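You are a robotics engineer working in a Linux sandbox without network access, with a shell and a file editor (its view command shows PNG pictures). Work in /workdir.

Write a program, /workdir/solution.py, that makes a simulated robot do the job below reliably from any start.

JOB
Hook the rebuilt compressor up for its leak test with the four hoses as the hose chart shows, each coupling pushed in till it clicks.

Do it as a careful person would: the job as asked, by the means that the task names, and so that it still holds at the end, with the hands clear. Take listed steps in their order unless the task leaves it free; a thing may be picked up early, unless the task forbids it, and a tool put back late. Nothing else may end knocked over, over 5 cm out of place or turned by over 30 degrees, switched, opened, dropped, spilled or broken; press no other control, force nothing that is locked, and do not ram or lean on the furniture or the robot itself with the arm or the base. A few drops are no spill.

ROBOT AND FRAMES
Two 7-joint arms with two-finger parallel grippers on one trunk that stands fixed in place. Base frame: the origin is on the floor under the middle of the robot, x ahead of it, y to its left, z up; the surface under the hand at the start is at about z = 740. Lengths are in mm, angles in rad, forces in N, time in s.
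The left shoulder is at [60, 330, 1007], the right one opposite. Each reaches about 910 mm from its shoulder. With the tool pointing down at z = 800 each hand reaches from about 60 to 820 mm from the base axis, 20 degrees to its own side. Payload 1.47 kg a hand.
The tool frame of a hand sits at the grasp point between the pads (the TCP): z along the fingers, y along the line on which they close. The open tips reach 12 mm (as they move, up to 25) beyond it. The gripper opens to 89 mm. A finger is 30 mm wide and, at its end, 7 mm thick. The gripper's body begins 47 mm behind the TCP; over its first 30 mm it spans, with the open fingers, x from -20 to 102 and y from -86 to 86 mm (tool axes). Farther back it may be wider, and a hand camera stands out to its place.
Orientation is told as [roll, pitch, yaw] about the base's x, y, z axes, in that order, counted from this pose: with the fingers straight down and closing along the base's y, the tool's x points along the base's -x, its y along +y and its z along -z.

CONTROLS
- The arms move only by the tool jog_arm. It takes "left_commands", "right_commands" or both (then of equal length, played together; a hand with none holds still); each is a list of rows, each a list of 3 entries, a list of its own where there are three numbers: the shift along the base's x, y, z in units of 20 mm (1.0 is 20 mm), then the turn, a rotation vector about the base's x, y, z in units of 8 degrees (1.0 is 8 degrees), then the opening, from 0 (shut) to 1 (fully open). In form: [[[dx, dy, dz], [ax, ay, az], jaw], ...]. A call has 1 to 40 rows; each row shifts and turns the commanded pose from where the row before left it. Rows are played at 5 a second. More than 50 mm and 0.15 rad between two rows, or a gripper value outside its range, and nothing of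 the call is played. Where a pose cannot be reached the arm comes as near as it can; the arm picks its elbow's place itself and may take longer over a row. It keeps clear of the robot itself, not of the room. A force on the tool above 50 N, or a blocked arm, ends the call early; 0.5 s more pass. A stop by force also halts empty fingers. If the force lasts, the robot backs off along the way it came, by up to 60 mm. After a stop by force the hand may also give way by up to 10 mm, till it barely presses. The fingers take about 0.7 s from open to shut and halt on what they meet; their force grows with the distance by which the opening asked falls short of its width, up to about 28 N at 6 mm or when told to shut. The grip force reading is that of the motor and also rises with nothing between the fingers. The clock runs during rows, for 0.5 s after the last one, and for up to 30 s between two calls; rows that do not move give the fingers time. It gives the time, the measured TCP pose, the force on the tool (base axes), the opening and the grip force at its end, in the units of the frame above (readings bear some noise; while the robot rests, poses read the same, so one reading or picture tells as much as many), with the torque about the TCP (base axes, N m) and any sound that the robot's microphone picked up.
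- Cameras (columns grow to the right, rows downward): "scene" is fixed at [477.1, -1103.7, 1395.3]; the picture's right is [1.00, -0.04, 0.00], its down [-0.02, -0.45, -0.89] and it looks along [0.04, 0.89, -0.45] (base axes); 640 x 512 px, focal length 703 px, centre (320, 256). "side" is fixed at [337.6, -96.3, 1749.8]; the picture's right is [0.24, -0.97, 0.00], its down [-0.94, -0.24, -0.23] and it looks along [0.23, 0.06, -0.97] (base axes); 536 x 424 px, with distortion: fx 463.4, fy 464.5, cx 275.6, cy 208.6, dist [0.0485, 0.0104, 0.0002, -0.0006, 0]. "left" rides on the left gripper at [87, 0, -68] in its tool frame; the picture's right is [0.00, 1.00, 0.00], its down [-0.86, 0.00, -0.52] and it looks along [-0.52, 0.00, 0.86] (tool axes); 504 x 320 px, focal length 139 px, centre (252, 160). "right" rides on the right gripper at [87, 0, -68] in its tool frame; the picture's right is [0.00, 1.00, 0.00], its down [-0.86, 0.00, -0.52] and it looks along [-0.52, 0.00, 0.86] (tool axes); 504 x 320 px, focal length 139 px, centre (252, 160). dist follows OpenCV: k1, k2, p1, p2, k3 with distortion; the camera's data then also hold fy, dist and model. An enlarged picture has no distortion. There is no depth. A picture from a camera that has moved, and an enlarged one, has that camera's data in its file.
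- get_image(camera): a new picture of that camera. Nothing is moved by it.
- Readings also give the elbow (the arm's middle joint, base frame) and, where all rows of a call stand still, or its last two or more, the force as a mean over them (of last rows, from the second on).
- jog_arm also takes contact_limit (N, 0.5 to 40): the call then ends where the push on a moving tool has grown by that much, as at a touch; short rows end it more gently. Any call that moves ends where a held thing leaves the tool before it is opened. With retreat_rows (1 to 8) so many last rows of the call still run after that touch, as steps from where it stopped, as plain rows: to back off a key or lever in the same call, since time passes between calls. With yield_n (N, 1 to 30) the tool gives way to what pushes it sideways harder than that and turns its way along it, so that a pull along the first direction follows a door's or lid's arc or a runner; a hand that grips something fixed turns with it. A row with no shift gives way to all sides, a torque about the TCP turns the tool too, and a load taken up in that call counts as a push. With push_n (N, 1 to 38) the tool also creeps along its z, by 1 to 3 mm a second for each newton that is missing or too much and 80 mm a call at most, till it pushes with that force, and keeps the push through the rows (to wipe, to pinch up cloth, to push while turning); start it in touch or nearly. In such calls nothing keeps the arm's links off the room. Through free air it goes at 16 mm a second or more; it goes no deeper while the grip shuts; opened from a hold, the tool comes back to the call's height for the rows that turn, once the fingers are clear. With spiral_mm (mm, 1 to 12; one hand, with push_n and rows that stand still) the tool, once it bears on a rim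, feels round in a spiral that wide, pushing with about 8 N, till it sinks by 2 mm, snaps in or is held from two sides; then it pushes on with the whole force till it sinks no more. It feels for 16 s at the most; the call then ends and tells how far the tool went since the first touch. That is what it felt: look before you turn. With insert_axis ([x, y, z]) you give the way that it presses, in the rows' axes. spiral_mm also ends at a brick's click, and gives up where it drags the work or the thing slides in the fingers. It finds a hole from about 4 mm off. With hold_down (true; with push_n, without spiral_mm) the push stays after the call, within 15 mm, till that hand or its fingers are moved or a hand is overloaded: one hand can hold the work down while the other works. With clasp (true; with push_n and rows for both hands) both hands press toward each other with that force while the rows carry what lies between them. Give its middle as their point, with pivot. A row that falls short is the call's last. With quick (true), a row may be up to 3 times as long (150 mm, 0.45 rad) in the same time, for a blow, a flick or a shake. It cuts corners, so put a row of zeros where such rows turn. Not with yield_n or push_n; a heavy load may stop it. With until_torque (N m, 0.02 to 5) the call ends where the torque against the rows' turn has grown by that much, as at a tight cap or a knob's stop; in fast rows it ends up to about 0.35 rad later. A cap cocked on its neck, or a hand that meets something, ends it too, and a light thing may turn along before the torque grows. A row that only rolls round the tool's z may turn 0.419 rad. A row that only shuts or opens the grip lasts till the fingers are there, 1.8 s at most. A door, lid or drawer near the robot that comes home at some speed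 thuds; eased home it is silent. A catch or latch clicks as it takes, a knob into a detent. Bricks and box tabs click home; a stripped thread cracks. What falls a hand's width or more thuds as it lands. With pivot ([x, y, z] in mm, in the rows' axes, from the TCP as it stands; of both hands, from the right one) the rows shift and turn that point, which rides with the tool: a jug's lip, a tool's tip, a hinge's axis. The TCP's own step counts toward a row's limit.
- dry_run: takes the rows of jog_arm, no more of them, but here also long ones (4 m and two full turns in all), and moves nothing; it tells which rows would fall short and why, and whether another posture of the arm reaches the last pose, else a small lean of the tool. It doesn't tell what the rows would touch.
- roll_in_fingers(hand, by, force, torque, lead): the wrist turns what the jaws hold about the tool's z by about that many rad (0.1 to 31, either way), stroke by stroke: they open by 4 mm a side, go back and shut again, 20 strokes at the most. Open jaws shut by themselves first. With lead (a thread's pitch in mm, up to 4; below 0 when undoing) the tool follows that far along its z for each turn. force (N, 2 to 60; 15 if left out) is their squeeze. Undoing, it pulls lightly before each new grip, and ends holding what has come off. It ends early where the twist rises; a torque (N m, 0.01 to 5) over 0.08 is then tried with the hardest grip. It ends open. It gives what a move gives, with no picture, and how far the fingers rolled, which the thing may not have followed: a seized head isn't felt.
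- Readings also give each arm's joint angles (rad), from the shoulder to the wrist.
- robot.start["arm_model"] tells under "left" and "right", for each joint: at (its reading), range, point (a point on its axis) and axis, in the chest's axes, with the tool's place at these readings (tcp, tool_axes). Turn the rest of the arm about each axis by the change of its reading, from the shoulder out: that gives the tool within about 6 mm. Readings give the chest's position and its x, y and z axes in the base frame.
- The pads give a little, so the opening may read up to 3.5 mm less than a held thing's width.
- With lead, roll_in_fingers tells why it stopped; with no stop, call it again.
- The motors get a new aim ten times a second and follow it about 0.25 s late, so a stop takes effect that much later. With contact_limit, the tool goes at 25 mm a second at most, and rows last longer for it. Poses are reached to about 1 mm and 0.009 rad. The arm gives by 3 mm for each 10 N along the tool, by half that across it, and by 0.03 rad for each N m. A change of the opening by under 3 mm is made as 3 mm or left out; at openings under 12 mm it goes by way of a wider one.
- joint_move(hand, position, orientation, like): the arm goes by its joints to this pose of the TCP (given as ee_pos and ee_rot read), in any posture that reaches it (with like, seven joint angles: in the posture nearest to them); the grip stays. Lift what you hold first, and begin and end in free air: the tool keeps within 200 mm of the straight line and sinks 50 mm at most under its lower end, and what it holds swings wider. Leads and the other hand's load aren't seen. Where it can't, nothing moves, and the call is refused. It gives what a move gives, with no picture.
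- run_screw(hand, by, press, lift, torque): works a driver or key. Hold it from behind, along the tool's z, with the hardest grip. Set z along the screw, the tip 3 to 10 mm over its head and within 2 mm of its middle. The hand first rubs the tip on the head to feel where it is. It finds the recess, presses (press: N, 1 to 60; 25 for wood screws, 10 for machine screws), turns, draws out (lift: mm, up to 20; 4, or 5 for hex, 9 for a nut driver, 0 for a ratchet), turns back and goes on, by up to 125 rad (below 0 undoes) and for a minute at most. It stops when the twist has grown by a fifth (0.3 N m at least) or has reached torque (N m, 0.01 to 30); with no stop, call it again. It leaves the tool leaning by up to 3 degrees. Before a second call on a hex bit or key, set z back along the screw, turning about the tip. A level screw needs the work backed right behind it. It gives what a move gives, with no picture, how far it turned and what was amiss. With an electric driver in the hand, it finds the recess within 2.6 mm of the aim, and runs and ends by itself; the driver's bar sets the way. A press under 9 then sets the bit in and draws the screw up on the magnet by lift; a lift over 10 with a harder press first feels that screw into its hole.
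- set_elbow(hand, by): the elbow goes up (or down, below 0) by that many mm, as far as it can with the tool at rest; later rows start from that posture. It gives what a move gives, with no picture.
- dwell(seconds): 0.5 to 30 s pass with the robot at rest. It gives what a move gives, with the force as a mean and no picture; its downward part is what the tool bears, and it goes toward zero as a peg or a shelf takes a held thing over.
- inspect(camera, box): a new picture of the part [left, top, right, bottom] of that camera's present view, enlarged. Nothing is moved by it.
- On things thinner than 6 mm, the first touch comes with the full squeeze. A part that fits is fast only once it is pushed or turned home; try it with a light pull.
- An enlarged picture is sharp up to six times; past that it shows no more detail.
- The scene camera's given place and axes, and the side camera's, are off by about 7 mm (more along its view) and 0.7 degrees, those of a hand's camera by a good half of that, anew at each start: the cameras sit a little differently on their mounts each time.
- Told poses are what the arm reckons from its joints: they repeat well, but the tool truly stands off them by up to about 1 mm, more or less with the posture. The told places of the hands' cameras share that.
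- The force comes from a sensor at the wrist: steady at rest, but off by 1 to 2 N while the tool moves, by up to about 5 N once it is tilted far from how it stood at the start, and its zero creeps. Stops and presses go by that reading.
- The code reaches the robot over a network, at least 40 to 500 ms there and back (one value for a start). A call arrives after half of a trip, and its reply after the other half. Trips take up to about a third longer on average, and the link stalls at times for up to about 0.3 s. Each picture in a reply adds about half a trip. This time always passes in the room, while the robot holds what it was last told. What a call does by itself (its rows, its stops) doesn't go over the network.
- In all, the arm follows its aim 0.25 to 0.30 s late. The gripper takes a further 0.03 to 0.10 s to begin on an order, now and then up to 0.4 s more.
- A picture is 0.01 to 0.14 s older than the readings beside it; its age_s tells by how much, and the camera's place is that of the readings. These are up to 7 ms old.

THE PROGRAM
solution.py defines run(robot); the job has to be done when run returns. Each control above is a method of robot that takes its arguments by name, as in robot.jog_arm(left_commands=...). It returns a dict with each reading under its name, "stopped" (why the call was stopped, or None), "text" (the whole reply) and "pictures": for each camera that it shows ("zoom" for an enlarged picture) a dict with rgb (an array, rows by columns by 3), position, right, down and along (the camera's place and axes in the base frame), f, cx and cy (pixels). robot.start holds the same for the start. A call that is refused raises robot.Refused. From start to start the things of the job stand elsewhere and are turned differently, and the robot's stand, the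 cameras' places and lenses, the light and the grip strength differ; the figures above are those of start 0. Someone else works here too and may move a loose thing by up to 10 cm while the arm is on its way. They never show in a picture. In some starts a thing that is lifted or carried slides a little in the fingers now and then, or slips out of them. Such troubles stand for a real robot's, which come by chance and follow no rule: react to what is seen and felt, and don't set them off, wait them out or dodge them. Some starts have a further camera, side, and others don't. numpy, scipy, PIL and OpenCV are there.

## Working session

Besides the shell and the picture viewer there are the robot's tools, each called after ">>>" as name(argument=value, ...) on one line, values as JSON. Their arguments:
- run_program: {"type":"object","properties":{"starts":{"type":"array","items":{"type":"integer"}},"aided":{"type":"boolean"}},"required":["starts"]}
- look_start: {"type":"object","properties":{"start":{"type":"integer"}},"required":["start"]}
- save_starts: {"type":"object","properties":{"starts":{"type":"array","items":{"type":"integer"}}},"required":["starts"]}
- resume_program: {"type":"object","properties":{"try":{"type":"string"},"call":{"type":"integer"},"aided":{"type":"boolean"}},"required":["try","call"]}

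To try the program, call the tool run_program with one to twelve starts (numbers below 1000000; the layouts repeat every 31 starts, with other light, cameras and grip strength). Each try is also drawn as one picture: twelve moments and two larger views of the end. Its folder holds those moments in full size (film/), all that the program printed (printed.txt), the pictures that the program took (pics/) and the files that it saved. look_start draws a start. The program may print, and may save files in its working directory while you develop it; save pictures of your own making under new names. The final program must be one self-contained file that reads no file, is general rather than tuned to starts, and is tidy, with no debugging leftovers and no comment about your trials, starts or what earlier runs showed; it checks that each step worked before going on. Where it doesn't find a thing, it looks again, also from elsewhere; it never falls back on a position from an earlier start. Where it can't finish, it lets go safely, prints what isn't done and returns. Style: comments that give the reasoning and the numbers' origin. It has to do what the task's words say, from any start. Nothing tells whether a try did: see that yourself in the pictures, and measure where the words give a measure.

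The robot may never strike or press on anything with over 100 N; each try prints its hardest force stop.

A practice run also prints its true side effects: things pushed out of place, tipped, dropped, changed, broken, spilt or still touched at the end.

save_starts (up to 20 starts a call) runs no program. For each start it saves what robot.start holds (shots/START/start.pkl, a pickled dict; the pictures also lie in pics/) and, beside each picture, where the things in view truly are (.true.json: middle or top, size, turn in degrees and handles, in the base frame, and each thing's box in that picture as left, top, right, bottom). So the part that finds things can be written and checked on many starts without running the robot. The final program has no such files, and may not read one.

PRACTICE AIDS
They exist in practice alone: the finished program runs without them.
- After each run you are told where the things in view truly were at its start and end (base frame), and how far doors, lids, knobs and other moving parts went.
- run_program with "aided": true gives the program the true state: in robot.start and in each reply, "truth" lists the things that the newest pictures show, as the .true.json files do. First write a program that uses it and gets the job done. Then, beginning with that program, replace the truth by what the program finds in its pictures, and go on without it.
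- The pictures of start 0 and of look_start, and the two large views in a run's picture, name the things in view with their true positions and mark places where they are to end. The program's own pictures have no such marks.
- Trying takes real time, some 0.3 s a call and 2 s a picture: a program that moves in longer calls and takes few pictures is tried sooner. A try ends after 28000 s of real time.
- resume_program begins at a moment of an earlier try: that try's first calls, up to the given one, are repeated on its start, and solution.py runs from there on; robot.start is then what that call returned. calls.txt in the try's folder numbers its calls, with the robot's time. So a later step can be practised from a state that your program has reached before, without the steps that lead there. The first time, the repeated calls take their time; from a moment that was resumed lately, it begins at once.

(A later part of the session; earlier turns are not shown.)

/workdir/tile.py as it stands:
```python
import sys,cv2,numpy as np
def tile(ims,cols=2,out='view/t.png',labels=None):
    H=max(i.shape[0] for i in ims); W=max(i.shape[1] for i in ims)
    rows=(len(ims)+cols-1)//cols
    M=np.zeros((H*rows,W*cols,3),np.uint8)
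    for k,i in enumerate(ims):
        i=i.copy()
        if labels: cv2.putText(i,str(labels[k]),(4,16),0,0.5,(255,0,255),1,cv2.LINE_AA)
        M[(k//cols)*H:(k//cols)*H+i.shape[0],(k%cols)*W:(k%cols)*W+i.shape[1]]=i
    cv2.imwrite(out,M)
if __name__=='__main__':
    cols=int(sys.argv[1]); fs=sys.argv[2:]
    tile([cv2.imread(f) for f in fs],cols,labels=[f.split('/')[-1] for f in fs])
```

```bash
cd /workdir && cat src/10_head.py src/50_hand.py src/55_grasps.py
```

```text
"""Hook the compressor up for its leak test: four hoses, eight push-in couplings.

The hand cameras find the sockets (which also calibrates the cameras' mounts),
read the hose chart and find the couplings.  A hose is done one end at a time:
a hand takes the coupling from above, stands it upright, measures how it sits
in the fingers and pushes it down into its socket until it snaps.  An end that
lies too near a unit to be taken like that is first raked or tugged out.

Lengths are in mm, forces in N, angles in rad; the frame is the robot's base.
"""
import itertools
from collections import namedtuple

import cv2
import numpy as np
from scipy import ndimage
from scipy.optimize import least_squares
from scipy.spatial import ConvexHull
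from scipy.spatial.transform import Rotation

UP = np.array([0.0, 0.0, 1.0])
BENCH = 740.0                      # height of the bench top, from the task

# Sockets as the chart lists them, left to right, with the height of their
# mouths over the bench; the height tells which unit a socket belongs to.
SOCKETS = {"INLET": 104.0, "N2": 71.0, "GAS": 52.0, "VAC": 52.0,
           "LOW": 52.0, "HIGH": 52.0, "S": 150.0, "D": 150.0}
HOLE_RADIUS = 5.8                  # a socket's hole with its steel ring

# A coupling's parts as (from, to, radius) along its axis, which points to the
# nipple; 0 is the middle of the coloured body.  49 mm in all, 16 mm thick.
NIPPLE = (11.0, 23.5, 3.2)
BODY = (-11.0, 11.0, 8.2)
FERRULE = (-25.0, -11.0, 5.4)
HOSE_STUB = (-35.0, -25.0, 4.2)    # the hose runs straight for about this long
HOSE_BEYOND = (-60.0, -33.0, 6.5)  # where it may be bent either way

# The hoses' colours as (log red/green, log blue/green), measured in pictures.
COLOURS = {"yellow": (0.3, -1.7), "green": (-1.1, -0.7), "blue": (-0.8, 0.7), "red": (1.5, -0.1)}


# ---------------------------------------------------------------- geometry

def unit(v):
    return np.asarray(v, float) / np.linalg.norm(v)


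def turn(vector):
    """Rotation matrix of a rotation vector."""
    return Rotation.from_rotvec(vector).as_matrix()


def turn_between(start, end):
    """Rotation vector (base axes) that takes one orientation to another."""
    return Rotation.from_matrix(end @ start.T).as_rotvec()


def frame(z, x):
    """Orientation with this z axis, and its x axis as near to x as can be."""
    z = unit(z)
    x = unit(np.asarray(x, float) - z * np.dot(x, z))
    return np.column_stack([x, np.cross(z, x), z])


def across(axis):
    """Two unit vectors square to the axis and to each other."""
    return frame(axis, np.eye(3)[np.argmin(np.abs(axis))]).T[:2]


def ramp(value, low, high):
    """0 at low, 1 at high, straight between; low may be the greater."""
    return np.clip((value - low) / (high - low), 0.0, 1.0)


# ---------------------------------------------------------------- arms

Pose = namedtuple("Pose", "position axes")

TOOL_DOWN = np.diag([-1.0, 1.0, -1.0])       # the tool's axes at roll = pitch = yaw = 0
CAMERA_PLACE = np.array([87.0, 0.0, -68.0])  # in tool axes, from the task
CAMERA_AXES = frame([-0.516, 0.0, 0.856], [0.0, 1.0, 0.0])
PICTURE = np.array([504.0, 320.0])
FOCAL = 139.0
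OPENING = 89.0
WORKING_GAP = 28.0                           # 6 mm of room on each side of a coupling's body
TOUCH = 15.0       # ends a move near things; a dragged hose and the sensor's drift stay under it

# With the elbow swung this far out from straight up, the wrist turns the tool from down
# to level without passing through its straight pose, and ends above the tool's axis.
ELBOW_OUT = np.radians(70)


def pitched(degrees, yaw=0.0):
    """Tool axes with the camera on the far side, pitched up from straight down."""
    pitch = np.radians(degrees)
    return turn(UP * np.radians(yaw)) @ frame([np.sin(pitch), 0, -np.cos(pitch)],
                                              [np.cos(pitch), 0, np.sin(pitch)])


def camera_at(place, axes):
    """The tool's pose that puts its camera at this place."""
    return Pose(np.asarray(place, float) - axes @ CAMERA_PLACE, axes)


def backed_off(pose, by):
    return Pose(pose.position - by * pose.axes[:, 2], pose.axes)


def shifted(pose, by):
    return Pose(pose.position + by, pose.axes)


class Linkage:
    """An arm's joints as the robot describes them, in the base frame."""

    def __init__(self, start, name, side):
        model, chest = start["arm_model"][name], np.array(start["chest axes"])
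        self.side, self.at, self.ranges = side, np.array(model["at"]), np.array(model["range"])
        self.points, self.axes = start["chest position"] + model["point"] @ chest, model["axis"] @ chest
        self.shoulder = self.points[1]
        self.tool = Pose(start["chest position"] + model["tcp"] @ chest, (model["tool_axes"] @ chest).T)

    def follow(self, joints):
        """The tool's pose, and the places of shoulder, elbow and wrist, at these joint angles."""
        axes, shift, places = np.eye(3), np.zeros(3), []
        for point, axis, angle in zip(self.points, self.axes, joints - self.at):
            places.append(axes @ point + shift)
            axes = axes @ turn(angle * unit(axis))
            shift = places[-1] - axes @ point
        return Pose(axes @ self.tool.position + shift, axes @ self.tool.axes), places[1::2]

    def posture(self, pose):
        """Joint angles that reach a pose with the elbow out, or as nearly out as they can."""
        def misfit(joints):
            tool, (shoulder, elbow, wrist) = self.follow(joints)
            up, right, _ = (elbow - shoulder) @ frame(wrist - shoulder, UP)
            return [*(tool.position - pose.position) / 300, *turn_between(pose.axes, tool.axes),
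                    0.1 * (np.arctan2(-self.side * right, up) - ELBOW_OUT)]

        # From the posture at home, with the last joint turned as the tool is.
        yaw = self.side * np.arctan2(pose.axes[1, 0], pose.axes[0, 0])
        guess = np.clip([0.9, -0.6, -1.0, 2.2, -0.9, 1.4, (yaw + 0.3 + np.pi) % (2 * np.pi) - np.pi], -3, 3)
        return least_squares(misfit, guess, bounds=0.97 * self.ranges.T, xtol=1e-4).x

    def spans(self, pose):
        """False if the tool's root lies further from the shoulder than the arm is long."""
        return np.linalg.norm(backed_off(pose, 247).position - self.shoulder) < 725


class Hand:
    """One arm with its gripper and its camera."""

    def __init__(self, robot, name):
        self.robot, self.name, self.camera = robot, name, Camera()
        self.side = 1 if name == "left" else -1
        self.linkage = Linkage(robot.start, name, self.side)
        self.home = Pose(np.array([430.0, 420.0 * self.side, 1080.0]), pitched(28))
        self.gap, self.wary = WORKING_GAP, False
        self.trail = []            # where each move has begun, since the arm last took up its posture
        self.note(robot.start)

    def note(self, reply):
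        def read(key):
            return np.array(reply[f"{self.name}_{key}"], float)

        self.pose = Pose(read("ee_pos"), Rotation.from_euler("xyz", read("ee_rot")).as_matrix() @ TOOL_DOWN)
        self.force, self.width = read("ft_force"), float(read("grip_width"))
        self.joints = read("joint angles")
        self.elbow = read("elbow")  # dev
        self.stopped, self.text = reply.get("stopped"), reply.get("text", "")

    def row(self, shift=np.zeros(3), spin=np.zeros(3)):
        return [(shift / 20).tolist(), (spin / np.radians(8)).tolist(), self.gap / OPENING]

    def rows(self, path, pace, swing):
        """Rows along the path, each of pace mm and swing rad at the most."""
        rows = []
        for start, end in zip([self.pose, *path], path):
            shift, spin = end.position - start.position, turn_between(start.axes, end.axes)
            count = int(max(np.linalg.norm(shift) / pace, np.linalg.norm(spin) / swing)) + 1
            rows += [self.row(shift / count, spin / count)] * count
        return rows

    def play(self, rows, **limits):
        for first in range(0, len(rows), 40):
            self.note(self.robot.jog_arm(**{f"{self.name}_commands": rows[first:first + 40]}, **limits))
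            if self.stopped:
                break

    def move(self, *path, pace=40.0, **limits):
        """Go along the path; tells whether the tool got to its end.

        A hand that has met something feels its way until a move goes through.
        """
        if self.wary:
            limits.setdefault("contact_limit", TOUCH)
        self.trail.append(self.pose)
        self.play(self.rows(path, pace, 0.13), **limits)
        self.wary = bool(self.stopped)
        return np.linalg.norm(self.pose.position - path[-1].position) < 5 and not self.stopped

    def shift(self, by, **options):
        return self.move(shifted(self.pose, by), **options)

    def reaches(self, *path):
        rows = self.rows(path, 400.0, 1.0)
        return "fall short" not in self.robot.dry_run(**{f"{self.name}_commands": rows})["text"]

    def set_gap(self, gap):
        self.gap = gap
        self.play([self.row()] * 2)

    def holds(self, part=None):
        """Whether the fingers are shut on this part of a coupling, or on anything at all.

        The pads give, so they read up to 3.5 mm less than what they hold.
        """
        return self.gap == 0 and (self.width > 1.5 if part is None else abs(self.width - 2 * part[2]) < 3)

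    def go(self, pose):
        """Go through free air by the joints, into the posture with the elbow out; True if there."""
        angles = Rotation.from_matrix(pose.axes @ TOOL_DOWN).as_euler("xyz")
        try:
            self.note(self.robot.joint_move(hand=self.name, position=pose.position.tolist(),
                                            orientation=angles.tolist(), like=self.linkage.posture(pose).tolist()))
        except self.robot.Refused:
            return False
        self.trail = []
        print("go", self.name, self.joints - self.linkage.posture(pose), self.elbow)  # dev
        return not self.stopped

    def go_home(self):
        """Go home on a straight line, and take up the posture there."""
        self.gap = WORKING_GAP
        self.move(self.home)
        if not self.stopped and not self.go(self.home):
            # An elbow that has ended up at the trunk bars the way.
            self.note(self.robot.set_elbow(hand=self.name, by=200))
            self.go(self.home)

    def wrist_bottom(self):
        """The height of the wrist housing's underside while the fingers close level."""
        return self.linkage.follow(self.joints)[1][2][2] - 78

    def settle(self):
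        self.note(self.robot.dwell(seconds=0.5))

    def look(self, target, zoom):
        """An enlarged picture with the target as near to its middle as can be."""
        position, axes = self.pose
        local = ((target - position) @ axes - CAMERA_PLACE) @ CAMERA_AXES
        size = PICTURE / zoom
        corner = np.clip((PICTURE - size) / 2 + FOCAL * local[:2] / max(local[2], 1.0), 0, PICTURE - size)
        box = [int(round(edge)) for edge in (*corner, *(corner + size))]
        return View(self.robot.inspect(camera=self.name, box=box)["pictures"]["zoom"], self.camera)

    def look_from(self, pose, target, zoom, **limits):
        self.move(pose, **limits)
        self.settle()
        return self.look(target, zoom)

    def sight_fingertips(self):
        """Find the black fingers' ends against the bench, for the camera's calibration.

        Far things leave open whether a camera is shifted or turned; these near ones tell.
        """
        for inward in (90, 160, 0):
            self.move(shifted(self.home, [0, -inward * self.side, 0]))
            self.settle()
            # The middles of the fingers' edges on the camera's side, measured at the working gap.
            places = self.pose.position + np.array([[15.0, side * (self.width / 2 + 4.1), 23.7]
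                                                    for side in (-1, 1)]) @ self.pose.axes.T
            view = self.look(places.mean(axis=0), 4.0)
            expected = view.project(places)[0]
            dark = ndimage.binary_opening(view.light < 0.45 * np.median(view.light), iterations=3)
            left = np.arange(view.size[0]) < expected[:, 0].mean()
            pixels = np.array([top_of_largest(dark & half) for half in (left, ~left)])
            print("tips", pixels - expected)  # dev
            if np.linalg.norm(np.diff(pixels - expected, axis=0)) < 25 and np.ptp(pixels[:, 1]) < 5:
                self.camera.fingertips = [(view, *pair) for pair in zip(places, pixels)]
                break
        self.move(self.home)



# ---------------------------------------------------------------- grips and rakes

Grip = namedtuple("Grip", "pose approach lean gap")   # lean: of the tool toward the hose
Rake = namedtuple("Rake", "pose pull gap")            # fingers set down, shut and drawn by pull

FINGER_TIP = 24.5                                     # of nearly shut fingers, beyond the TCP
FINGER_CORNER = np.array([-15.0, 0.0, FINGER_TIP])    # on the nipple's side
FINGER_THICK = 7.0


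def box_points(x, y, z):
    """Points at most 12 mm apart that fill a box."""
    lines = [np.linspace(low, high, int((high - low) / 12) + 2) for low, high in (x, y, z)]
    return np.stack(np.meshgrid(*lines), -1).reshape(-1, 3)


# The hand in tool axes, measured in pictures of it: the fingers' links, the
# body, the box at its back and the camera.
HAND_POINTS = np.concatenate([
    box_points((-10, 10), (-65, 65), (-70, -36)), box_points((-30, 30), (-50, 50), (-190, -50)),
    box_points((-53, -36), (-15, 15), (-122, -88)), box_points((36, 108), (-16, 16), (-125, -68))])
# The wrist's housing juts out 146 mm from the tool's axis, on a side that the arm picks.
WRIST_POINTS = np.column_stack([146 * RING, np.full(len(RING), -267.0)])

# What stands on the bench, as boxes (socket, x range, y range, height) from
# that socket's foot, measured in pictures: the gauge manifold with its rack of
# parts, the pump, the nitrogen tap, the panel and the compressor.
UNITS = (("INLET", (-200, 0), (170, 420), 60), ("INLET", (-175, 20), (120, 160), 47),
         ("INLET", (-47, 17), (125, 155), 97),
         ("INLET", (-28, 190), (-46, 46), 10), ("INLET", (-27, 62), (-36, 36), 91),
         ("INLET", (62, 190), (-45, 45), 115), ("INLET", (-13, 13), (-13, 13), 104),
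         ("N2", (-22, 22), (-22, 22), 6), ("N2", (-16, 85), (-16, 16), 71),
         ("GAS", (-30, 85), (-176, 26), 38), ("GAS", (-13, 13), (-163, 13), 52),
         ("GAS", (45, 85), (-176, 26), 95), ("S", (-20, 170), (-100, 52), 10),
         ("S", (-22, 170), (-84, 36), 135), ("S", (-13, 13), (-61, 13), 150))


def hand_points(pose, gap):
    """Points that fill the hand at this pose and opening, and a ring for the wrist."""
    half = gap / 2 + FINGER_THICK
    fingers = [box_points((-15, 15), (-half, half), (12, FINGER_TIP)),
               box_points((-15, 15), (-half - 4, half + 4), (-30, 10))]
    return pose.position + np.concatenate([*fingers, HAND_POINTS, WRIST_POINTS]) @ pose.axes.T


def lowest_of_wrist(pose):
    return (pose.position + WRIST_POINTS @ pose.axes.T)[:, 2].min()


def clearance(points, boxes):
    """How far the points keep from the boxes, at the least; below 0 inside of one."""
    return min((np.maximum(low - points, points - high).max(axis=1).min() for low, high in boxes),
               default=np.inf)


def make_grip(coupling, approach, lean, gap, bench, deepest=2.0):
    """The grip of a coupling from this side, and how far past its axis the fingers reach.

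    The camera is on the hose's side and the tool leans that way: once the
    coupling stands upright, the camera is on top and the wrist well over the
    bench.  The fingers stop 2 mm short of the body's end, to clear the socket.
    """
    axis = coupling.axis
    approach = frame(axis, approach)[:, 0]
    axes = frame(approach * np.cos(lean) + axis * np.sin(lean), -axis)
    position = coupling.centre + (BODY[1] - 2) * axis - axes @ FINGER_CORNER
    lowest = (position + FINGER_TIP * axes[:, 2])[2] - np.abs(axes[2, :2]) @ [15.0, gap / 2 + FINGER_THICK]
    depth = min(deepest, (lowest - bench - 0.5) / max(-approach[2], 0.05))
    return Grip(Pose(position + depth * approach, axes), approach, lean, gap), depth


def in_tool(coupling, pose):
    return coupling._replace(centre=(coupling.centre - pose.position) @ pose.axes,
                             axis=coupling.axis @ pose.axes)


def in_base(held, pose):
    return held._replace(centre=pose.position + pose.axes @ held.centre, axis=pose.axes @ held.axis)


def upright(hand, held, tip):
    """The tool's pose that stands a held coupling on its nipple at this place.

    The tool points away from the robot, and 11 degrees down at the least for the wrist's
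    sake.  Straight before the shoulder it turns outward, or joint 5 would come to its end.
    """
    ahead, left, _ = tip - hand.linkage.shoulder
    outward = np.clip(np.degrees(np.arctan2(hand.side * left, ahead)) + 30, 0, 20)
    axes = pitched(90 - max(np.degrees(lean_of(held)), 11), hand.side * outward)
    return Pose(tip - axes @ (held.centre + NIPPLE[1] * held.axis), axes)


def hovering(hand, held, mouth):
    """Upright over a socket, and so far beyond it that the coupling does not hide the hole.

    The more the tool leans, the more nearly its camera looks straight down.
    """
    pose = upright(hand, held, mouth + 27 * UP)
    return shifted(pose, (40 * max(lean_of(held), 0.2) - 2) * np.cross(pose.axes[:, 1], -UP))


def crowding(grip, coupling, others, views, bench):
    """The share of the fingertips' room that other hoses and couplings take up."""
    side = np.arange(9.0, grip.gap / 2 + FINGER_THICK + 2.1, 2.0)
    grid = np.meshgrid(np.linspace(-16, 16, 9), np.concatenate([side, -side]), [24.0, 17.0, 10.0])
    points = grip.pose.position + np.stack(grid, -1).reshape(-1, 3) @ grip.pose.axes.T
    # A hose can only be where every view that shows the place has one; and
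    # higher than two lying hoses it would give way.
    taken, shown = points[:, 2] < bench + 16, np.zeros(len(points), bool)
    for view in views:
        pixels = view.project(points)[0]
        shows = view.shows(pixels)
        taken &= (sample(view.hoses(but=coupling.colour), pixels) > 0.5) | ~shows
        shown |= shows
    taken &= shown
    for other in others:           # their ferrules and nipples have no colour
        along = np.clip((points - other.centre) @ other.axis, FERRULE[0], NIPPLE[1])
        taken |= np.linalg.norm(points - other.centre - np.outer(along, other.axis), axis=1) < 5.5
    return taken.mean()


def lies_under(views, colour, other):
    """Whether the other hose cuts this one into pieces in any view."""
    for view in views:
        pieces, _ = ndimage.label(view.mask(colour) > 0.3, np.ones((3, 3)))
        touched = np.unique(pieces[ndimage.binary_dilation(view.mask(other) > 0.5, iterations=3)])
        boxes = ndimage.find_objects(pieces)
        span = (view.told_position[2] - BENCH) / view.f
        lengths = [span * max(s.stop - s.start for s in boxes[label - 1]) for label in touched if label]
        if sum(length > 35 for length in lengths) > 1:       # longer than a coupling's body
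            return True
    return False


def hose_spots(views, coupling, bench):
    """Places on a coupling's hose, ever further from it, where two views or more agree on it."""
    level = coupling.centre[:2, None] + np.arange(-200, 201, 5.0)
    grid = np.stack(np.meshgrid(*level, bench + np.arange(4, 120, 5.0)), -1)
    votes = np.zeros(grid.shape[:-1])
    for view in views:             # a view in which it is missing counts half: it may be hidden there
        pixels = view.project(grid)[0]
        votes += np.where(sample(view.mask(coupling.colour), pixels) > 0.5, 1.0, -0.5 * view.shows(pixels))
    distance = np.linalg.norm(grid - coupling.centre, axis=-1)
    # Bridge the ferrule, and the gaps where other hoses cross.
    pieces, _ = ndimage.label(ndimage.binary_dilation((votes >= 2) | (distance < 30), iterations=2))
    joined = (votes >= 2) & (pieces == pieces.flat[distance.argmin()])
    spot, heading = coupling.centre, -coupling.axis
    for along in (45, 90, 140, 200):
        # A hose is too stiff to turn by more than 45 degrees from one place to the next.
        ahead = (grid - spot) @ heading > 0.7 * np.linalg.norm(grid - spot, axis=-1)
        here = joined & ahead & (np.abs(distance - along) < 5)
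        if here.any():
            best = grid[here][np.argmax(votes[here] - 0.02 * grid[here][:, 2])]      # the lowest of equals
            spot, heading = best, unit(best - spot)
            yield spot
```

```bash
cd /workdir && cat src/40_couplings.py; cat t_plan.py pics.py calls.py
```

```text
# ---------------------------------------------------------------- couplings

Coupling = namedtuple("Coupling", "colour centre axis")

MOST_DOUBT = 0.4                   # couplings score under 0.3, look-alikes mostly over 0.5
RING = np.array([[np.cos(t), np.sin(t)] for t in np.arange(16) * np.pi / 8])


def cover(view, pixels, coupling, part, blur):
    """How much of each pixel a part's silhouette covers, with edges so soft (mm)."""
    low, high, radius = part
    rim = coupling.centre + radius * RING @ across(coupling.axis)
    corners, span = view.project(np.concatenate([rim + low * coupling.axis, rim + high * coupling.axis]))
    edges = ConvexHull(corners).equations
    outside = (pixels @ edges[:, :2].T + edges[:, 2]).max(axis=1) * span.mean()
    return ramp(outside, blur, -blur)


def draw(view, pixels, coupling, blur):
    """What shows of the body, the ferrule and the hose, painted from far to near."""
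    parts = [NIPPLE, BODY, FERRULE, HOSE_STUB]
    if np.dot(coupling.axis, coupling.centre - view.pose()[0]) > 0:
        parts.reverse()
    shown, free = {}, 1.0
    for part in parts:
        covered = cover(view, pixels, coupling, part, blur)
        shown[part], free = covered * free, free * (1 - covered)
    return shown[BODY], shown[FERRULE], shown[HOSE_STUB]


class Patch:
    """The pixels of one view that tell about a coupling, and their colours."""

    def __init__(self, view, coupling):
        self.view = view
        middle, self.span = view.project(coupling.centre - 8 * coupling.axis)
        step = max(1.0, 0.6 / self.span)
        offsets = np.arange(-32, 32, step * self.span) / self.span
        pixels = middle + np.stack(np.meshgrid(offsets, offsets), -1).reshape(-1, 2)
        pixels = pixels[view.shows(pixels)]
        pixels = pixels[cover(view, pixels, coupling, (-33.0, 18.0, 13.0), 0.1) > 0]
        self.pixels = pixels
        self.colour = sample(view.mask(coupling.colour), pixels)
        self.brass = sample(view.mask("brass"), pixels)
        self.weight = ((1 - sample(view.hoses(but=coupling.colour), pixels))
                       * (1 - cover(view, pixels, coupling, HOSE_BEYOND, 1.0)))

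    def misfit(self, coupling, blur):
        body, _, hose = draw(self.view, self.pixels, coupling, max(blur, self.span))
        return (body + hose - self.colour) * self.weight

    def doubt(self, coupling):
        """The share of the coupling's area that the picture contradicts."""
        body, ferrule, _ = draw(self.view, self.pixels, coupling, self.span)
        wrong = np.sum(self.misfit(coupling, 0.0) ** 2)
        # The ferrule glints, so to be half brass is all that is asked of it.
        wrong += 2 * max(0.0, np.sum(ferrule * self.weight * (0.5 - self.brass)))
        return wrong / max(np.sum(body * self.weight), 1.0)


def moved(coupling, change):
    """The coupling shifted by change[:3] and its axis bent by change[3:] / 25 mm."""
    return coupling._replace(centre=coupling.centre + change[:3],
                             axis=unit(coupling.axis + change[3:] / 25))


def fit_coupling(views, guess, stiffness=0.05 * np.eye(6)):
    """Move the model till its silhouettes lie on those in the views (Gauss-Newton).

    The stiffness holds it to the guess.  Returns it, with the doubt in each view.
    """
    change = np.zeros(6)
    for blur in (2.5, 0.6):
        patches = [Patch(view, moved(guess, change)) for view in views]

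        def misfit(trial):
            return np.concatenate([patch.misfit(moved(guess, trial), blur) for patch in patches]
                                  + [stiffness @ trial])

        for _ in range(5):
            now = misfit(change)
            slopes = np.column_stack([(misfit(change + 0.2 * e) - now) / 0.2 for e in np.eye(6)])
            # The damping keeps a step from running off where the views tell little.
            step = -np.linalg.solve(slopes.T @ slopes + 0.5 * np.eye(6), slopes.T @ now)
            change += step
            if np.abs(step).max() < 0.15:
                break
    coupling = moved(guess, change)
    return coupling, np.array([Patch(view, coupling).doubt(coupling) for view in views])


def directions(count):
    """Unit vectors spread evenly over the sphere (a Fibonacci spiral)."""
    z = np.linspace(-1, 1, count)
    angle = np.arange(count) * np.pi * (3 - np.sqrt(5))
    return np.column_stack([np.sqrt(1 - z * z) * np.cos(angle), np.sqrt(1 - z * z) * np.sin(angle), z])


def guess_coupling(views, colour, ray):
    """The likeliest coupling on a line of points, and the views that show it."""
    likeness = []
    for view in views:
        pixels, span = view.project(ray)
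        radius = sample(view.depth_in(colour), pixels) * span
        likeness.append(ramp(radius, 3.5, 7.0) * ramp(radius, 13.0, 10.0) * view.shows(pixels, 8 / span))
    best = np.argmax(ndimage.gaussian_filter1d(np.sum(likeness, axis=0), 1.5))
    views = [view for view, like in zip(views, likeness) if like[best] > 0.3]
    if len(views) < 2:
        return None, []
    axes = directions(500)

    def seen(name, along):
        return sum(sample(view.mask(name), view.project(ray[best] + along * axes)[0]) for view in views)

    score = (seen(colour, -29) + seen(colour, -35) + seen("brass", -18) - 0.5 * seen(colour, -18)
             + 0.5 * (seen(colour, 7) + seen(colour, -7)) - seen(colour, 20))
    if score.max() < 1.8 * len(views):
        return None, []
    return Coupling(colour, ray[best], axes[np.argmax(score)]), views


def has_hose(view, coupling):
    """False if no hose is where the coupling's must be, which rules out caps and knobs."""
    ring = coupling.centre - 48 * coupling.axis + 6 * RING @ across(coupling.axis)
    pixels = view.project(ring)[0]
    return not view.shows(pixels).all() or sample(view.hoses(), pixels).max() > 0.5


def find_couplings(views, colour):
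    """The couplings of this colour that at least two views show, the surest first."""
    found, tried = [], []
    for view in views:
        depth = view.depth_in(colour)
        peaks = np.argwhere((depth == ndimage.maximum_filter(depth, 9)) & (depth > 2))[:, ::-1]
        for pixel in peaks:
            ray = view.at_height(pixel, BENCH + np.arange(2.0, 260.0, 3.0))
            # Even at its farthest, on the bench, a body is thicker than a hose.
            if depth[pixel[1], pixel[0]] * view.project(ray[0])[1] < 5.8:
                continue
            guess, showing = guess_coupling(views, colour, ray)
            if guess is None or any(np.linalg.norm(guess.centre - old) < 10 for old in tried):
                continue
            tried.append(guess.centre)
            coupling, doubts = fit_coupling(showing, guess)
            doubt = np.sort(doubts)[1]
            if doubt < MOST_DOUBT and all(has_hose(view, coupling) for view in showing):
                found.append((doubt, coupling))
    couplings = []
    for _, coupling in sorted(found, key=lambda pair: pair[0]):
        if all(np.linalg.norm(coupling.centre - other.centre) > 14 for other in couplings):
            couplings.append(coupling)
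    return couplings


def fit_held(view, held, pose):
    """A held coupling (in tool axes) as it has slid between the flat pads; None if it has swung round.

    Down its front, the colour falls where the hose meets the ferrule, comes back
    on the body's shoulder, and falls again at the body's flank and at its end.
    Nothing tells the distance from the camera, so that is kept as it was.
    """
    along, out, sign = np.array([(FERRULE[0], HOSE_STUB[2], 1), (BODY[0], FERRULE[2], -1),
                                 (BODY[0], BODY[2], 1), (BODY[1], BODY[2], 1)]).T
    blur = np.array([0.5, 1.2]) / view.project(pose.position)[1]
    # Scaled so that a fall from the full colour to grey reads 1.
    fall = -2.5 * blur[0] * ndimage.gaussian_filter(view.strength(held.colour), blur, order=(1, 0))
    # The edges of another hose, over 3 mm wide, that lies across the fingers do not count.
    others = ndimage.minimum_filter(view.hoses(but=held.colour), int(6 * blur[0]))
    fall *= 1 - ndimage.maximum_filter(others, int(12 * blur[0]))
    slide, tip = (grid.ravel() for grid in np.meshgrid(np.arange(-9, 9, 0.2), np.linspace(-0.1, 0.1, 21)))
    centres = held.centre + np.outer(slide, np.cross([0, 1, 0], unit(held.centre - CAMERA_PLACE)))
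    axes = np.column_stack([-np.cos(lean_of(held) + tip), 0 * tip, np.sin(lean_of(held) + tip)])
    edges = (centres[:, None] + along[:, None] * axes[:, None]
             + out[:, None] * np.cross(axes, [0, 1, 0])[:, None])
    score = (sample(fall, view.project(pose.position + edges @ pose.axes.T)[0]) @ sign
             - (slide / 12) ** 2 - (tip / 0.6) ** 2)
    best = np.argmax(score)
    fitted = held._replace(centre=centres[best], axis=axes[best])
    seen = in_base(fitted, pose)
    print("score %.2f slide %.1f tip %.2f doubt %.2f" % (score[best], slide[best], tip[best], Patch(view, seen).doubt(seen)))  # dev
    # All four edges sum to about 1.7.  Far less means that they are hidden or,
    # if the picture contradicts the outline too, that they are not there.
    if score[best] < 1.2 and Patch(view, seen).doubt(seen) > 0.72:
        return None
    return fitted if score[best] > 0.7 else held


def lean_of(held):
    """How far the tool leans from square to a held coupling, toward its hose."""
    return np.arctan2(held.axis[2], -held.axis[0])
# offline planning on logged survey: t_plan.py RUN lo hi PLUGGED,...
from lib import *
import sys
run,lo,hi=sys.argv[1],int(sys.argv[2]),int(sys.argv[3])
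L=pickle.load(open('runs/%s/log.pkl'%run,'rb'))
class R: start=pickle.load(open('shots/0/start.pkl','rb')); Refused=Exception
job=Job(R); cams={h.name:h.camera for h in job.hands}
pics=[(n,k['camera'],p) for n,name,k,r in L for p in r.get('pictures',{}).values() if name=='inspect']
V=[View(p,cams[c]) for n,c,p in [p for p in pics if p[2]['f']>300 and p[2]['f']<310][:12]]
job.sockets=locate_sockets(V,list(cams.values())); job.middle=(job.sockets['VAC']+job.sockets['LOW'])/2; job.middle[2]=740.4
job.chart={'yellow': ['INLET', 'VAC'], 'green': ['N2', 'GAS'], 'blue': ['LOW', 'S'], 'red': ['HIGH', 'D']}
job.plugged=set(sys.argv[4].split(','))-{''}
views=[View(p,cams[c]) for n,c,p in pics if lo<=n<=hi]
t=time.time(); P=job.plans(views); print(len(views),'views',time.time()-t)
for p in P[:8]: print(round(p.cost),p.coupling.colour,p.socket,type(p.means).__name__,p.means.pose.position,p.means.pose.axes[:,2],p.means.pose.axes[:,0],p.means[1:])
for c in {id(p.coupling):p.coupling for p in P}.values(): print(c.colour,[s.round().tolist() for s in hose_spots(views,c,740.4)])
print(job.sockets['S'])
import sys,pickle
from tile import tile
L=pickle.load(open('runs/%s/log.pkl'%sys.argv[1],'rb'))
cols=int(sys.argv[2]); want=[]
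for a in sys.argv[3:]:
    if '-' in a: lo,hi=map(int,a.split('-')); want+=range(lo,hi+1)
    else: want.append(int(a))
P=[(n,p['rgb'][...,::-1].copy(),k.get('camera')) for n,name,k,r in L if n in want for p in r.get('pictures',{}).values()]
tile([p[1] for p in P],cols,labels=['%d %s'%(p[0],p[2]) for p in P])
import sys,pickle,numpy as np
np.set_printoptions(suppress=True,precision=0,linewidth=200)
L=pickle.load(open('runs/%s/log.pkl'%sys.argv[1],'rb'))
for n,name,k,r in L[int(sys.argv[2])-1:int(sys.argv[3])]:
    if name in('dry_run',): continue
    hs=[h for h in('left','right') if h+'_commands' in k or k.get('hand')==h or k.get('camera')==h]
    s='%d %s t=%.0f'%(n,name,r.get('clock',0))
    for h in hs:
        if h+'_ee_pos' not in r: continue
        if h+'_commands' in k:
            c=k[h+'_commands']; s+=' rows %d by %s gap %.0f'%(len(c),20*np.sum([x[0] for x in c],0),c[-1][2]*89)
        s+=' %s %s rot %s F %s w %.0f'%(h[0],np.array(r[h+'_ee_pos']),np.degrees(r[h+'_ee_rot']),np.array(r[h+'_ft_force']),r[h+'_grip_width'])
    if name in ('dwell','inspect') and len(sys.argv)<5: continue
    print(s,k.get('contact_limit',''),(r.get('stopped') or '')[:70])
```

```bash
cd /workdir && grep -E 'PLAN|^\[[0-9]+\]    green' runs/022_start122/trace.txt | grep -v '\[\]$' | cut -c1-150 | head -40; ls runs | tail -70 | tr '\n' ' '; python3 pics.py 023_start153 2 56-70
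```

```text
[71]    green N2 57 [171, 173, 175]
[73] PLAN right yellow VAC Grip 95
[117]    green N2 57 [169, 172, 173]
[119] PLAN left yellow INLET Grip 19
[164]    green N2 57 [163, 172, 174]
[166] PLAN right red HIGH Grip 106
[212]    green N2 55 [159, 159, 160]
[214] PLAN right red D Grip 4
[260]    green N2 55 [159, 159, 160]
[262] PLAN left blue LOW Rake 137
[286]    green N2 55 [159, 159, 160]
[288] PLAN right green N2 Grip 159
[318]    green N2 57 [164, 165]
[320] PLAN right green N2 Grip 164
[350]    green GAS 62 [102, 104, 105]
[350]    green GAS 62 [109, 109, 111]
[350]    green N2 57 [179, 181]
[352] PLAN right green GAS Rake 102
[376]    green GAS 62 [80, 82]
[376]    green GAS 62 [102, 104, 104]
[376]    green GAS 62 [109, 109, 109]
[376]    green N2 57 [66, 68]
[378] PLAN right green N2 Grip 66
[446]    green GAS 0 [15, 19, 20]
[446]    green GAS 0 [46, 46, 47]
[446]    green GAS 0 [55, 55, 55]
[448] PLAN right green GAS Grip 15
[496] PLAN right blue S Rake 143
[522] PLAN left blue LOW Grip 78
[570] PLAN right blue S Grip 4
016_start7 016_start8 016_start9 017_start0 017_start1 017_start15 017_start16 017_start17 017_start18 017_start19 017_start20 017_start27 017_start29 017_start3 017_start6 018_start0 018_start20 018_start21 018_start22 018_start23 018_start24 019_start17 019_start32 019_start34 019_start37 019_start38 019_start49 019_start56 019_start57 019_start58 019_start59 019_start60 019_start61 020_start38 021_start64 021_start66 021_start67 021_start70 021_start71 021_start72 021_start73 021_start74 021_start75 021_start76 021_start77 021_start81 022_start100 022_start105 022_start106 022_start110 022_start113 022_start120 022_start122 022_start93 022_start94 022_start95 022_start96 022_start99 023_start124 023_start125 023_start126 023_start127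 023_start128 023_start130 023_start131 023_start134 023_start136 023_start137 023_start151 023_start153 
```

View /workdir/view/t.png

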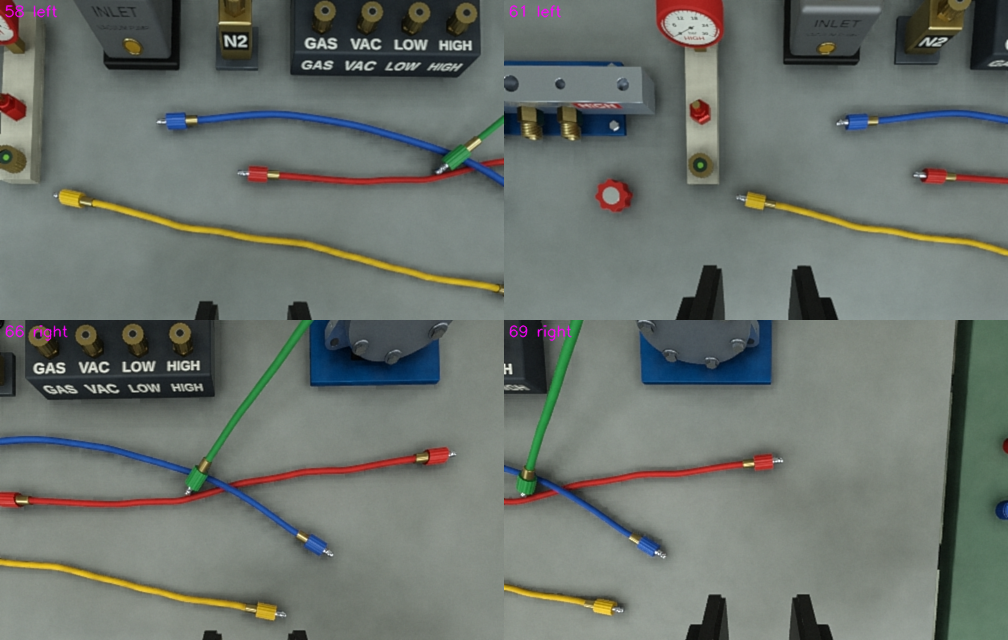

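```bash
cd /workdir && for r in 017_start29 019_start60; do echo == $r; grep -E 'PLAN|loose|done|clicked|!!' runs/$r/trace.txt | cut -c1-260 | head -30; done; grep -E 'loose' runs/022_start122/trace.txt | sed -e "s/('\(yellow\|red\|blue\)[^)]*)//g" | cut -c1-200
```

```text
== 017_start29
[66] loose [('yellow', [380.0, -213.0, 747.0], [-0.2, -1.0, 0.0]), ('yellow', [486.0, 311.0, 747.0], [0.2, 1.0, 0.0]), ('green', [535.0, -136.0, 761.0], [-0.6, 0.6, -0.5]), ('blue', [459.0, -274.0, 748.0], [-0.5, -0.8, -0.1]), ('blue', [581.0, 190.0, 748.0], [
[67] PLAN right green N2 Grip 69
[112] loose [('yellow', [380.0, -214.0, 748.0], [-0.2, -1.0, 0.1]), ('yellow', [486.0, 311.0, 747.0], [0.2, 1.0, 0.0]), ('green', [676.0, -177.0, 760.0], [-0.1, -0.7, -0.7]), ('blue', [456.0, -273.0, 748.0], [-0.6, -0.8, -0.0]), ('blue', [575.0, 190.0, 748.0],
[113] PLAN right green GAS Grip 27
[159] loose [('yellow', [380.0, -214.0, 747.0], [-0.2, -1.0, 0.0]), ('yellow', [486.0, 311.0, 747.0], [0.2, 1.0, -0.0]), ('blue', [456.0, -273.0, 747.0], [-0.6, -0.8, -0.1]), ('blue', [575.0, 190.0, 748.0], [-0.1, 1.0, 0.1]), ('red', [563.0, -419.0, 751.0], [0
[160] PLAN left blue LOW Grip 79
[211] loose [('yellow', [380.0, -213.0, 747.0], [-0.2, -1.0, 0.0]), ('yellow', [486.0, 311.0, 747.0], [0.2, 1.0, 0.0]), ('blue', [435.0, -364.0, 755.0], [-0.5, -0.7, -0.5]), ('red', [563.0, -419.0, 750.0], [0.1, -1.0, -0.0]), ('red', [517.0, 92.0, 748.0], [0.1
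[212] PLAN right blue S Grip 4
[256] loose [('yellow', [380.0, -213.0, 747.0], [-0.2, -1.0, 0.0]), ('yellow', [486.0, 310.0, 747.0], [0.2, 1.0, -0.0]), ('red', [563.0, -419.0, 750.0], [0.1, -1.0, -0.0]), ('red', [517.0, 92.0, 748.0], [0.1, 1.0, -0.0])]
[257] PLAN right red HIGH Grip 78
[298] loose [('yellow', [380.0, -213.0, 747.0], [-0.2, -1.0, 0.0]), ('yellow', [486.0, 311.0, 747.0], [0.2, 1.0, 0.0]), ('red', [561.0, -497.0, 757.0], [-0.3, -0.8, -0.5])]
[299] PLAN right red D Grip 4
[343] loose [('yellow', [380.0, -213.0, 747.0], [-0.2, -1.0, 0.0]), ('yellow', [486.0, 311.0, 747.0], [0.2, 1.0, 0.0])]
[344] PLAN right yellow VAC Grip 97
[392] loose [('yellow', [487.0, 337.0, 751.0], [-0.4, 0.8, -0.4])]
[393] PLAN left yellow INLET Grip 21
[438] All eight couplings have clicked in.
== 019_start60
[71] loose [('yellow', [485.0, 311.0, 747.0], [0.2, 1.0, -0.0]), ('yellow', [379.0, -213.0, 748.0], [-0.2, -1.0, 0.0]), ('green', [535.0, -135.0, 759.0], [-0.6, 0.6, -0.5]), ('blue', [458.0, -274.0, 747.0], [-0.5, -0.8, -0.1]), ('blue', [581.0, 191.0, 747.0], 
[73] PLAN right green N2 Grip 78
[121] loose [('yellow', [379.0, -213.0, 747.0], [-0.2, -1.0, 0.0]), ('yellow', [486.0, 311.0, 747.0], [0.2, 1.0, -0.0]), ('green', [676.0, -176.0, 759.0], [-0.1, -0.7, -0.7]), ('blue', [459.0, -283.0, 747.0], [-0.5, -0.9, -0.1]), ('blue', [576.0, 187.0, 748.0]
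[123] PLAN right green GAS Grip 30
[130]    !! jog_arm ['stopped in row 9 (right hand): the force on the tool changed by as much as was asked; the commanded pose now l']
[168] loose [('yellow', [379.0, -214.0, 748.0], [-0.2, -1.0, 0.1]), ('yellow', [486.0, 311.0, 747.0], [0.2, 1.0, 0.0]), ('blue', [459.0, -283.0, 747.0], [-0.5, -0.9, -0.0]), ('blue', [576.0, 187.0, 747.0], [-0.0, 1.0, 0.1]), ('red', [562.0, -421.0, 748.0], [0.
[170] PLAN left blue LOW Grip 81
[218] loose [('yellow', [486.0, 311.0, 746.0], [0.2, 1.0, 0.1]), ('yellow', [379.0, -213.0, 747.0], [-0.2, -1.0, 0.0]), ('blue', [442.0, -369.0, 755.0], [-0.5, -0.7, -0.5]), ('red', [516.0, 91.0, 747.0], [0.0, 1.0, -0.0]), ('red', [562.0, -421.0, 748.0], [0.1,
[220] PLAN right blue S Grip 4
[266] loose [('yellow', [379.0, -213.0, 747.0], [-0.2, -1.0, 0.0]), ('yellow', [485.0, 311.0, 747.0], [0.2, 1.0, 0.0]), ('red', [562.0, -421.0, 748.0], [0.1, -1.0, -0.0]), ('red', [516.0, 91.0, 747.0], [0.0, 1.0, -0.0])]
[268] PLAN right red HIGH Grip 79
[310] loose [('yellow', [379.0, -213.0, 748.0], [-0.2, -1.0, 0.1]), ('yellow', [485.0, 311.0, 747.0], [0.2, 1.0, -0.0])]
[326] loose [('yellow', [379.0, -213.0, 748.0], [-0.2, -1.0, 0.1]), ('yellow', [485.0, 311.0, 747.0], [0.2, 1.0, -0.0])]
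[354] loose [('yellow', [485.0, 311.0, 747.0], [0.2, 1.0, -0.0]), ('yellow', [379.0, -213.0, 748.0], [-0.2, -1.0, 0.0]), ('red', [557.0, -503.0, 753.0], [-0.2, -0.9, -0.4])]
[356] PLAN right red D Grip 4
[401] loose [('yellow', [379.0, -213.0, 747.0], [-0.2, -1.0, 0.0]), ('yellow', [485.0, 311.0, 747.0], [0.2, 1.0, 0.2])]
[403] PLAN left yellow INLET Rake 132
[426] loose [('yellow', [379.0, -213.0, 747.0], [-0.2, -1.0, 0.0]), ('yellow', [393.0, 313.0, 746.0], [-0.3, 1.0, -0.0])]
[428] PLAN right yellow VAC Grip 97
[474] loose [('yellow', [421.0, 291.0, 751.0], [-0.6, 0.7, -0.4])]
[476] PLAN left yellow INLET Grip 4
[521] All eight couplings have clicked in.
[71] loose [, , ('green', [535.0, -135.0, 761.0], [-0.6, 0.6, -0.5]), , , , ]
[117] loose [, ('green', [535.0, -136.0, 761.0], [-0.6, 0.6, -0.5]), , , ]
[164] loose [('green', [535.0, -135.0, 761.0], [-0.6, 0.6, -0.5]), , , , ]
[212] loose [('green', [536.0, -146.0, 755.0], [-0.6, 0.6, -0.5]), , , ]
[260] loose [('green', [536.0, -146.0, 754.0], [-0.6, 0.6, -0.5]), , ]
[286] loose [('green', [536.0, -146.0, 755.0], [-0.6, 0.6, -0.5]), , ]
[318] loose [('green', [489.0, -131.0, 749.0], [-0.9, 0.5, -0.0]), , ]
[350] loose [('green', [665.0, -495.0, 748.0], [0.2, -1.0, 0.1]), ('green', [501.0, -113.0, 749.0], [-0.7, 0.7, -0.0]), , ]
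[376] loose [('green', [593.0, -502.0, 749.0], [-0.2, -1.0, 0.1]), ('green', [511.0, -105.0, 749.0], [-0.6, 0.8, -0.0]), , ]
[446] loose [('green', [646.0, -176.0, 760.0], [-0.1, -0.7, -0.7]), , ]
[494] loose [, ]
[520] loose [, ]
[568] loose []
```

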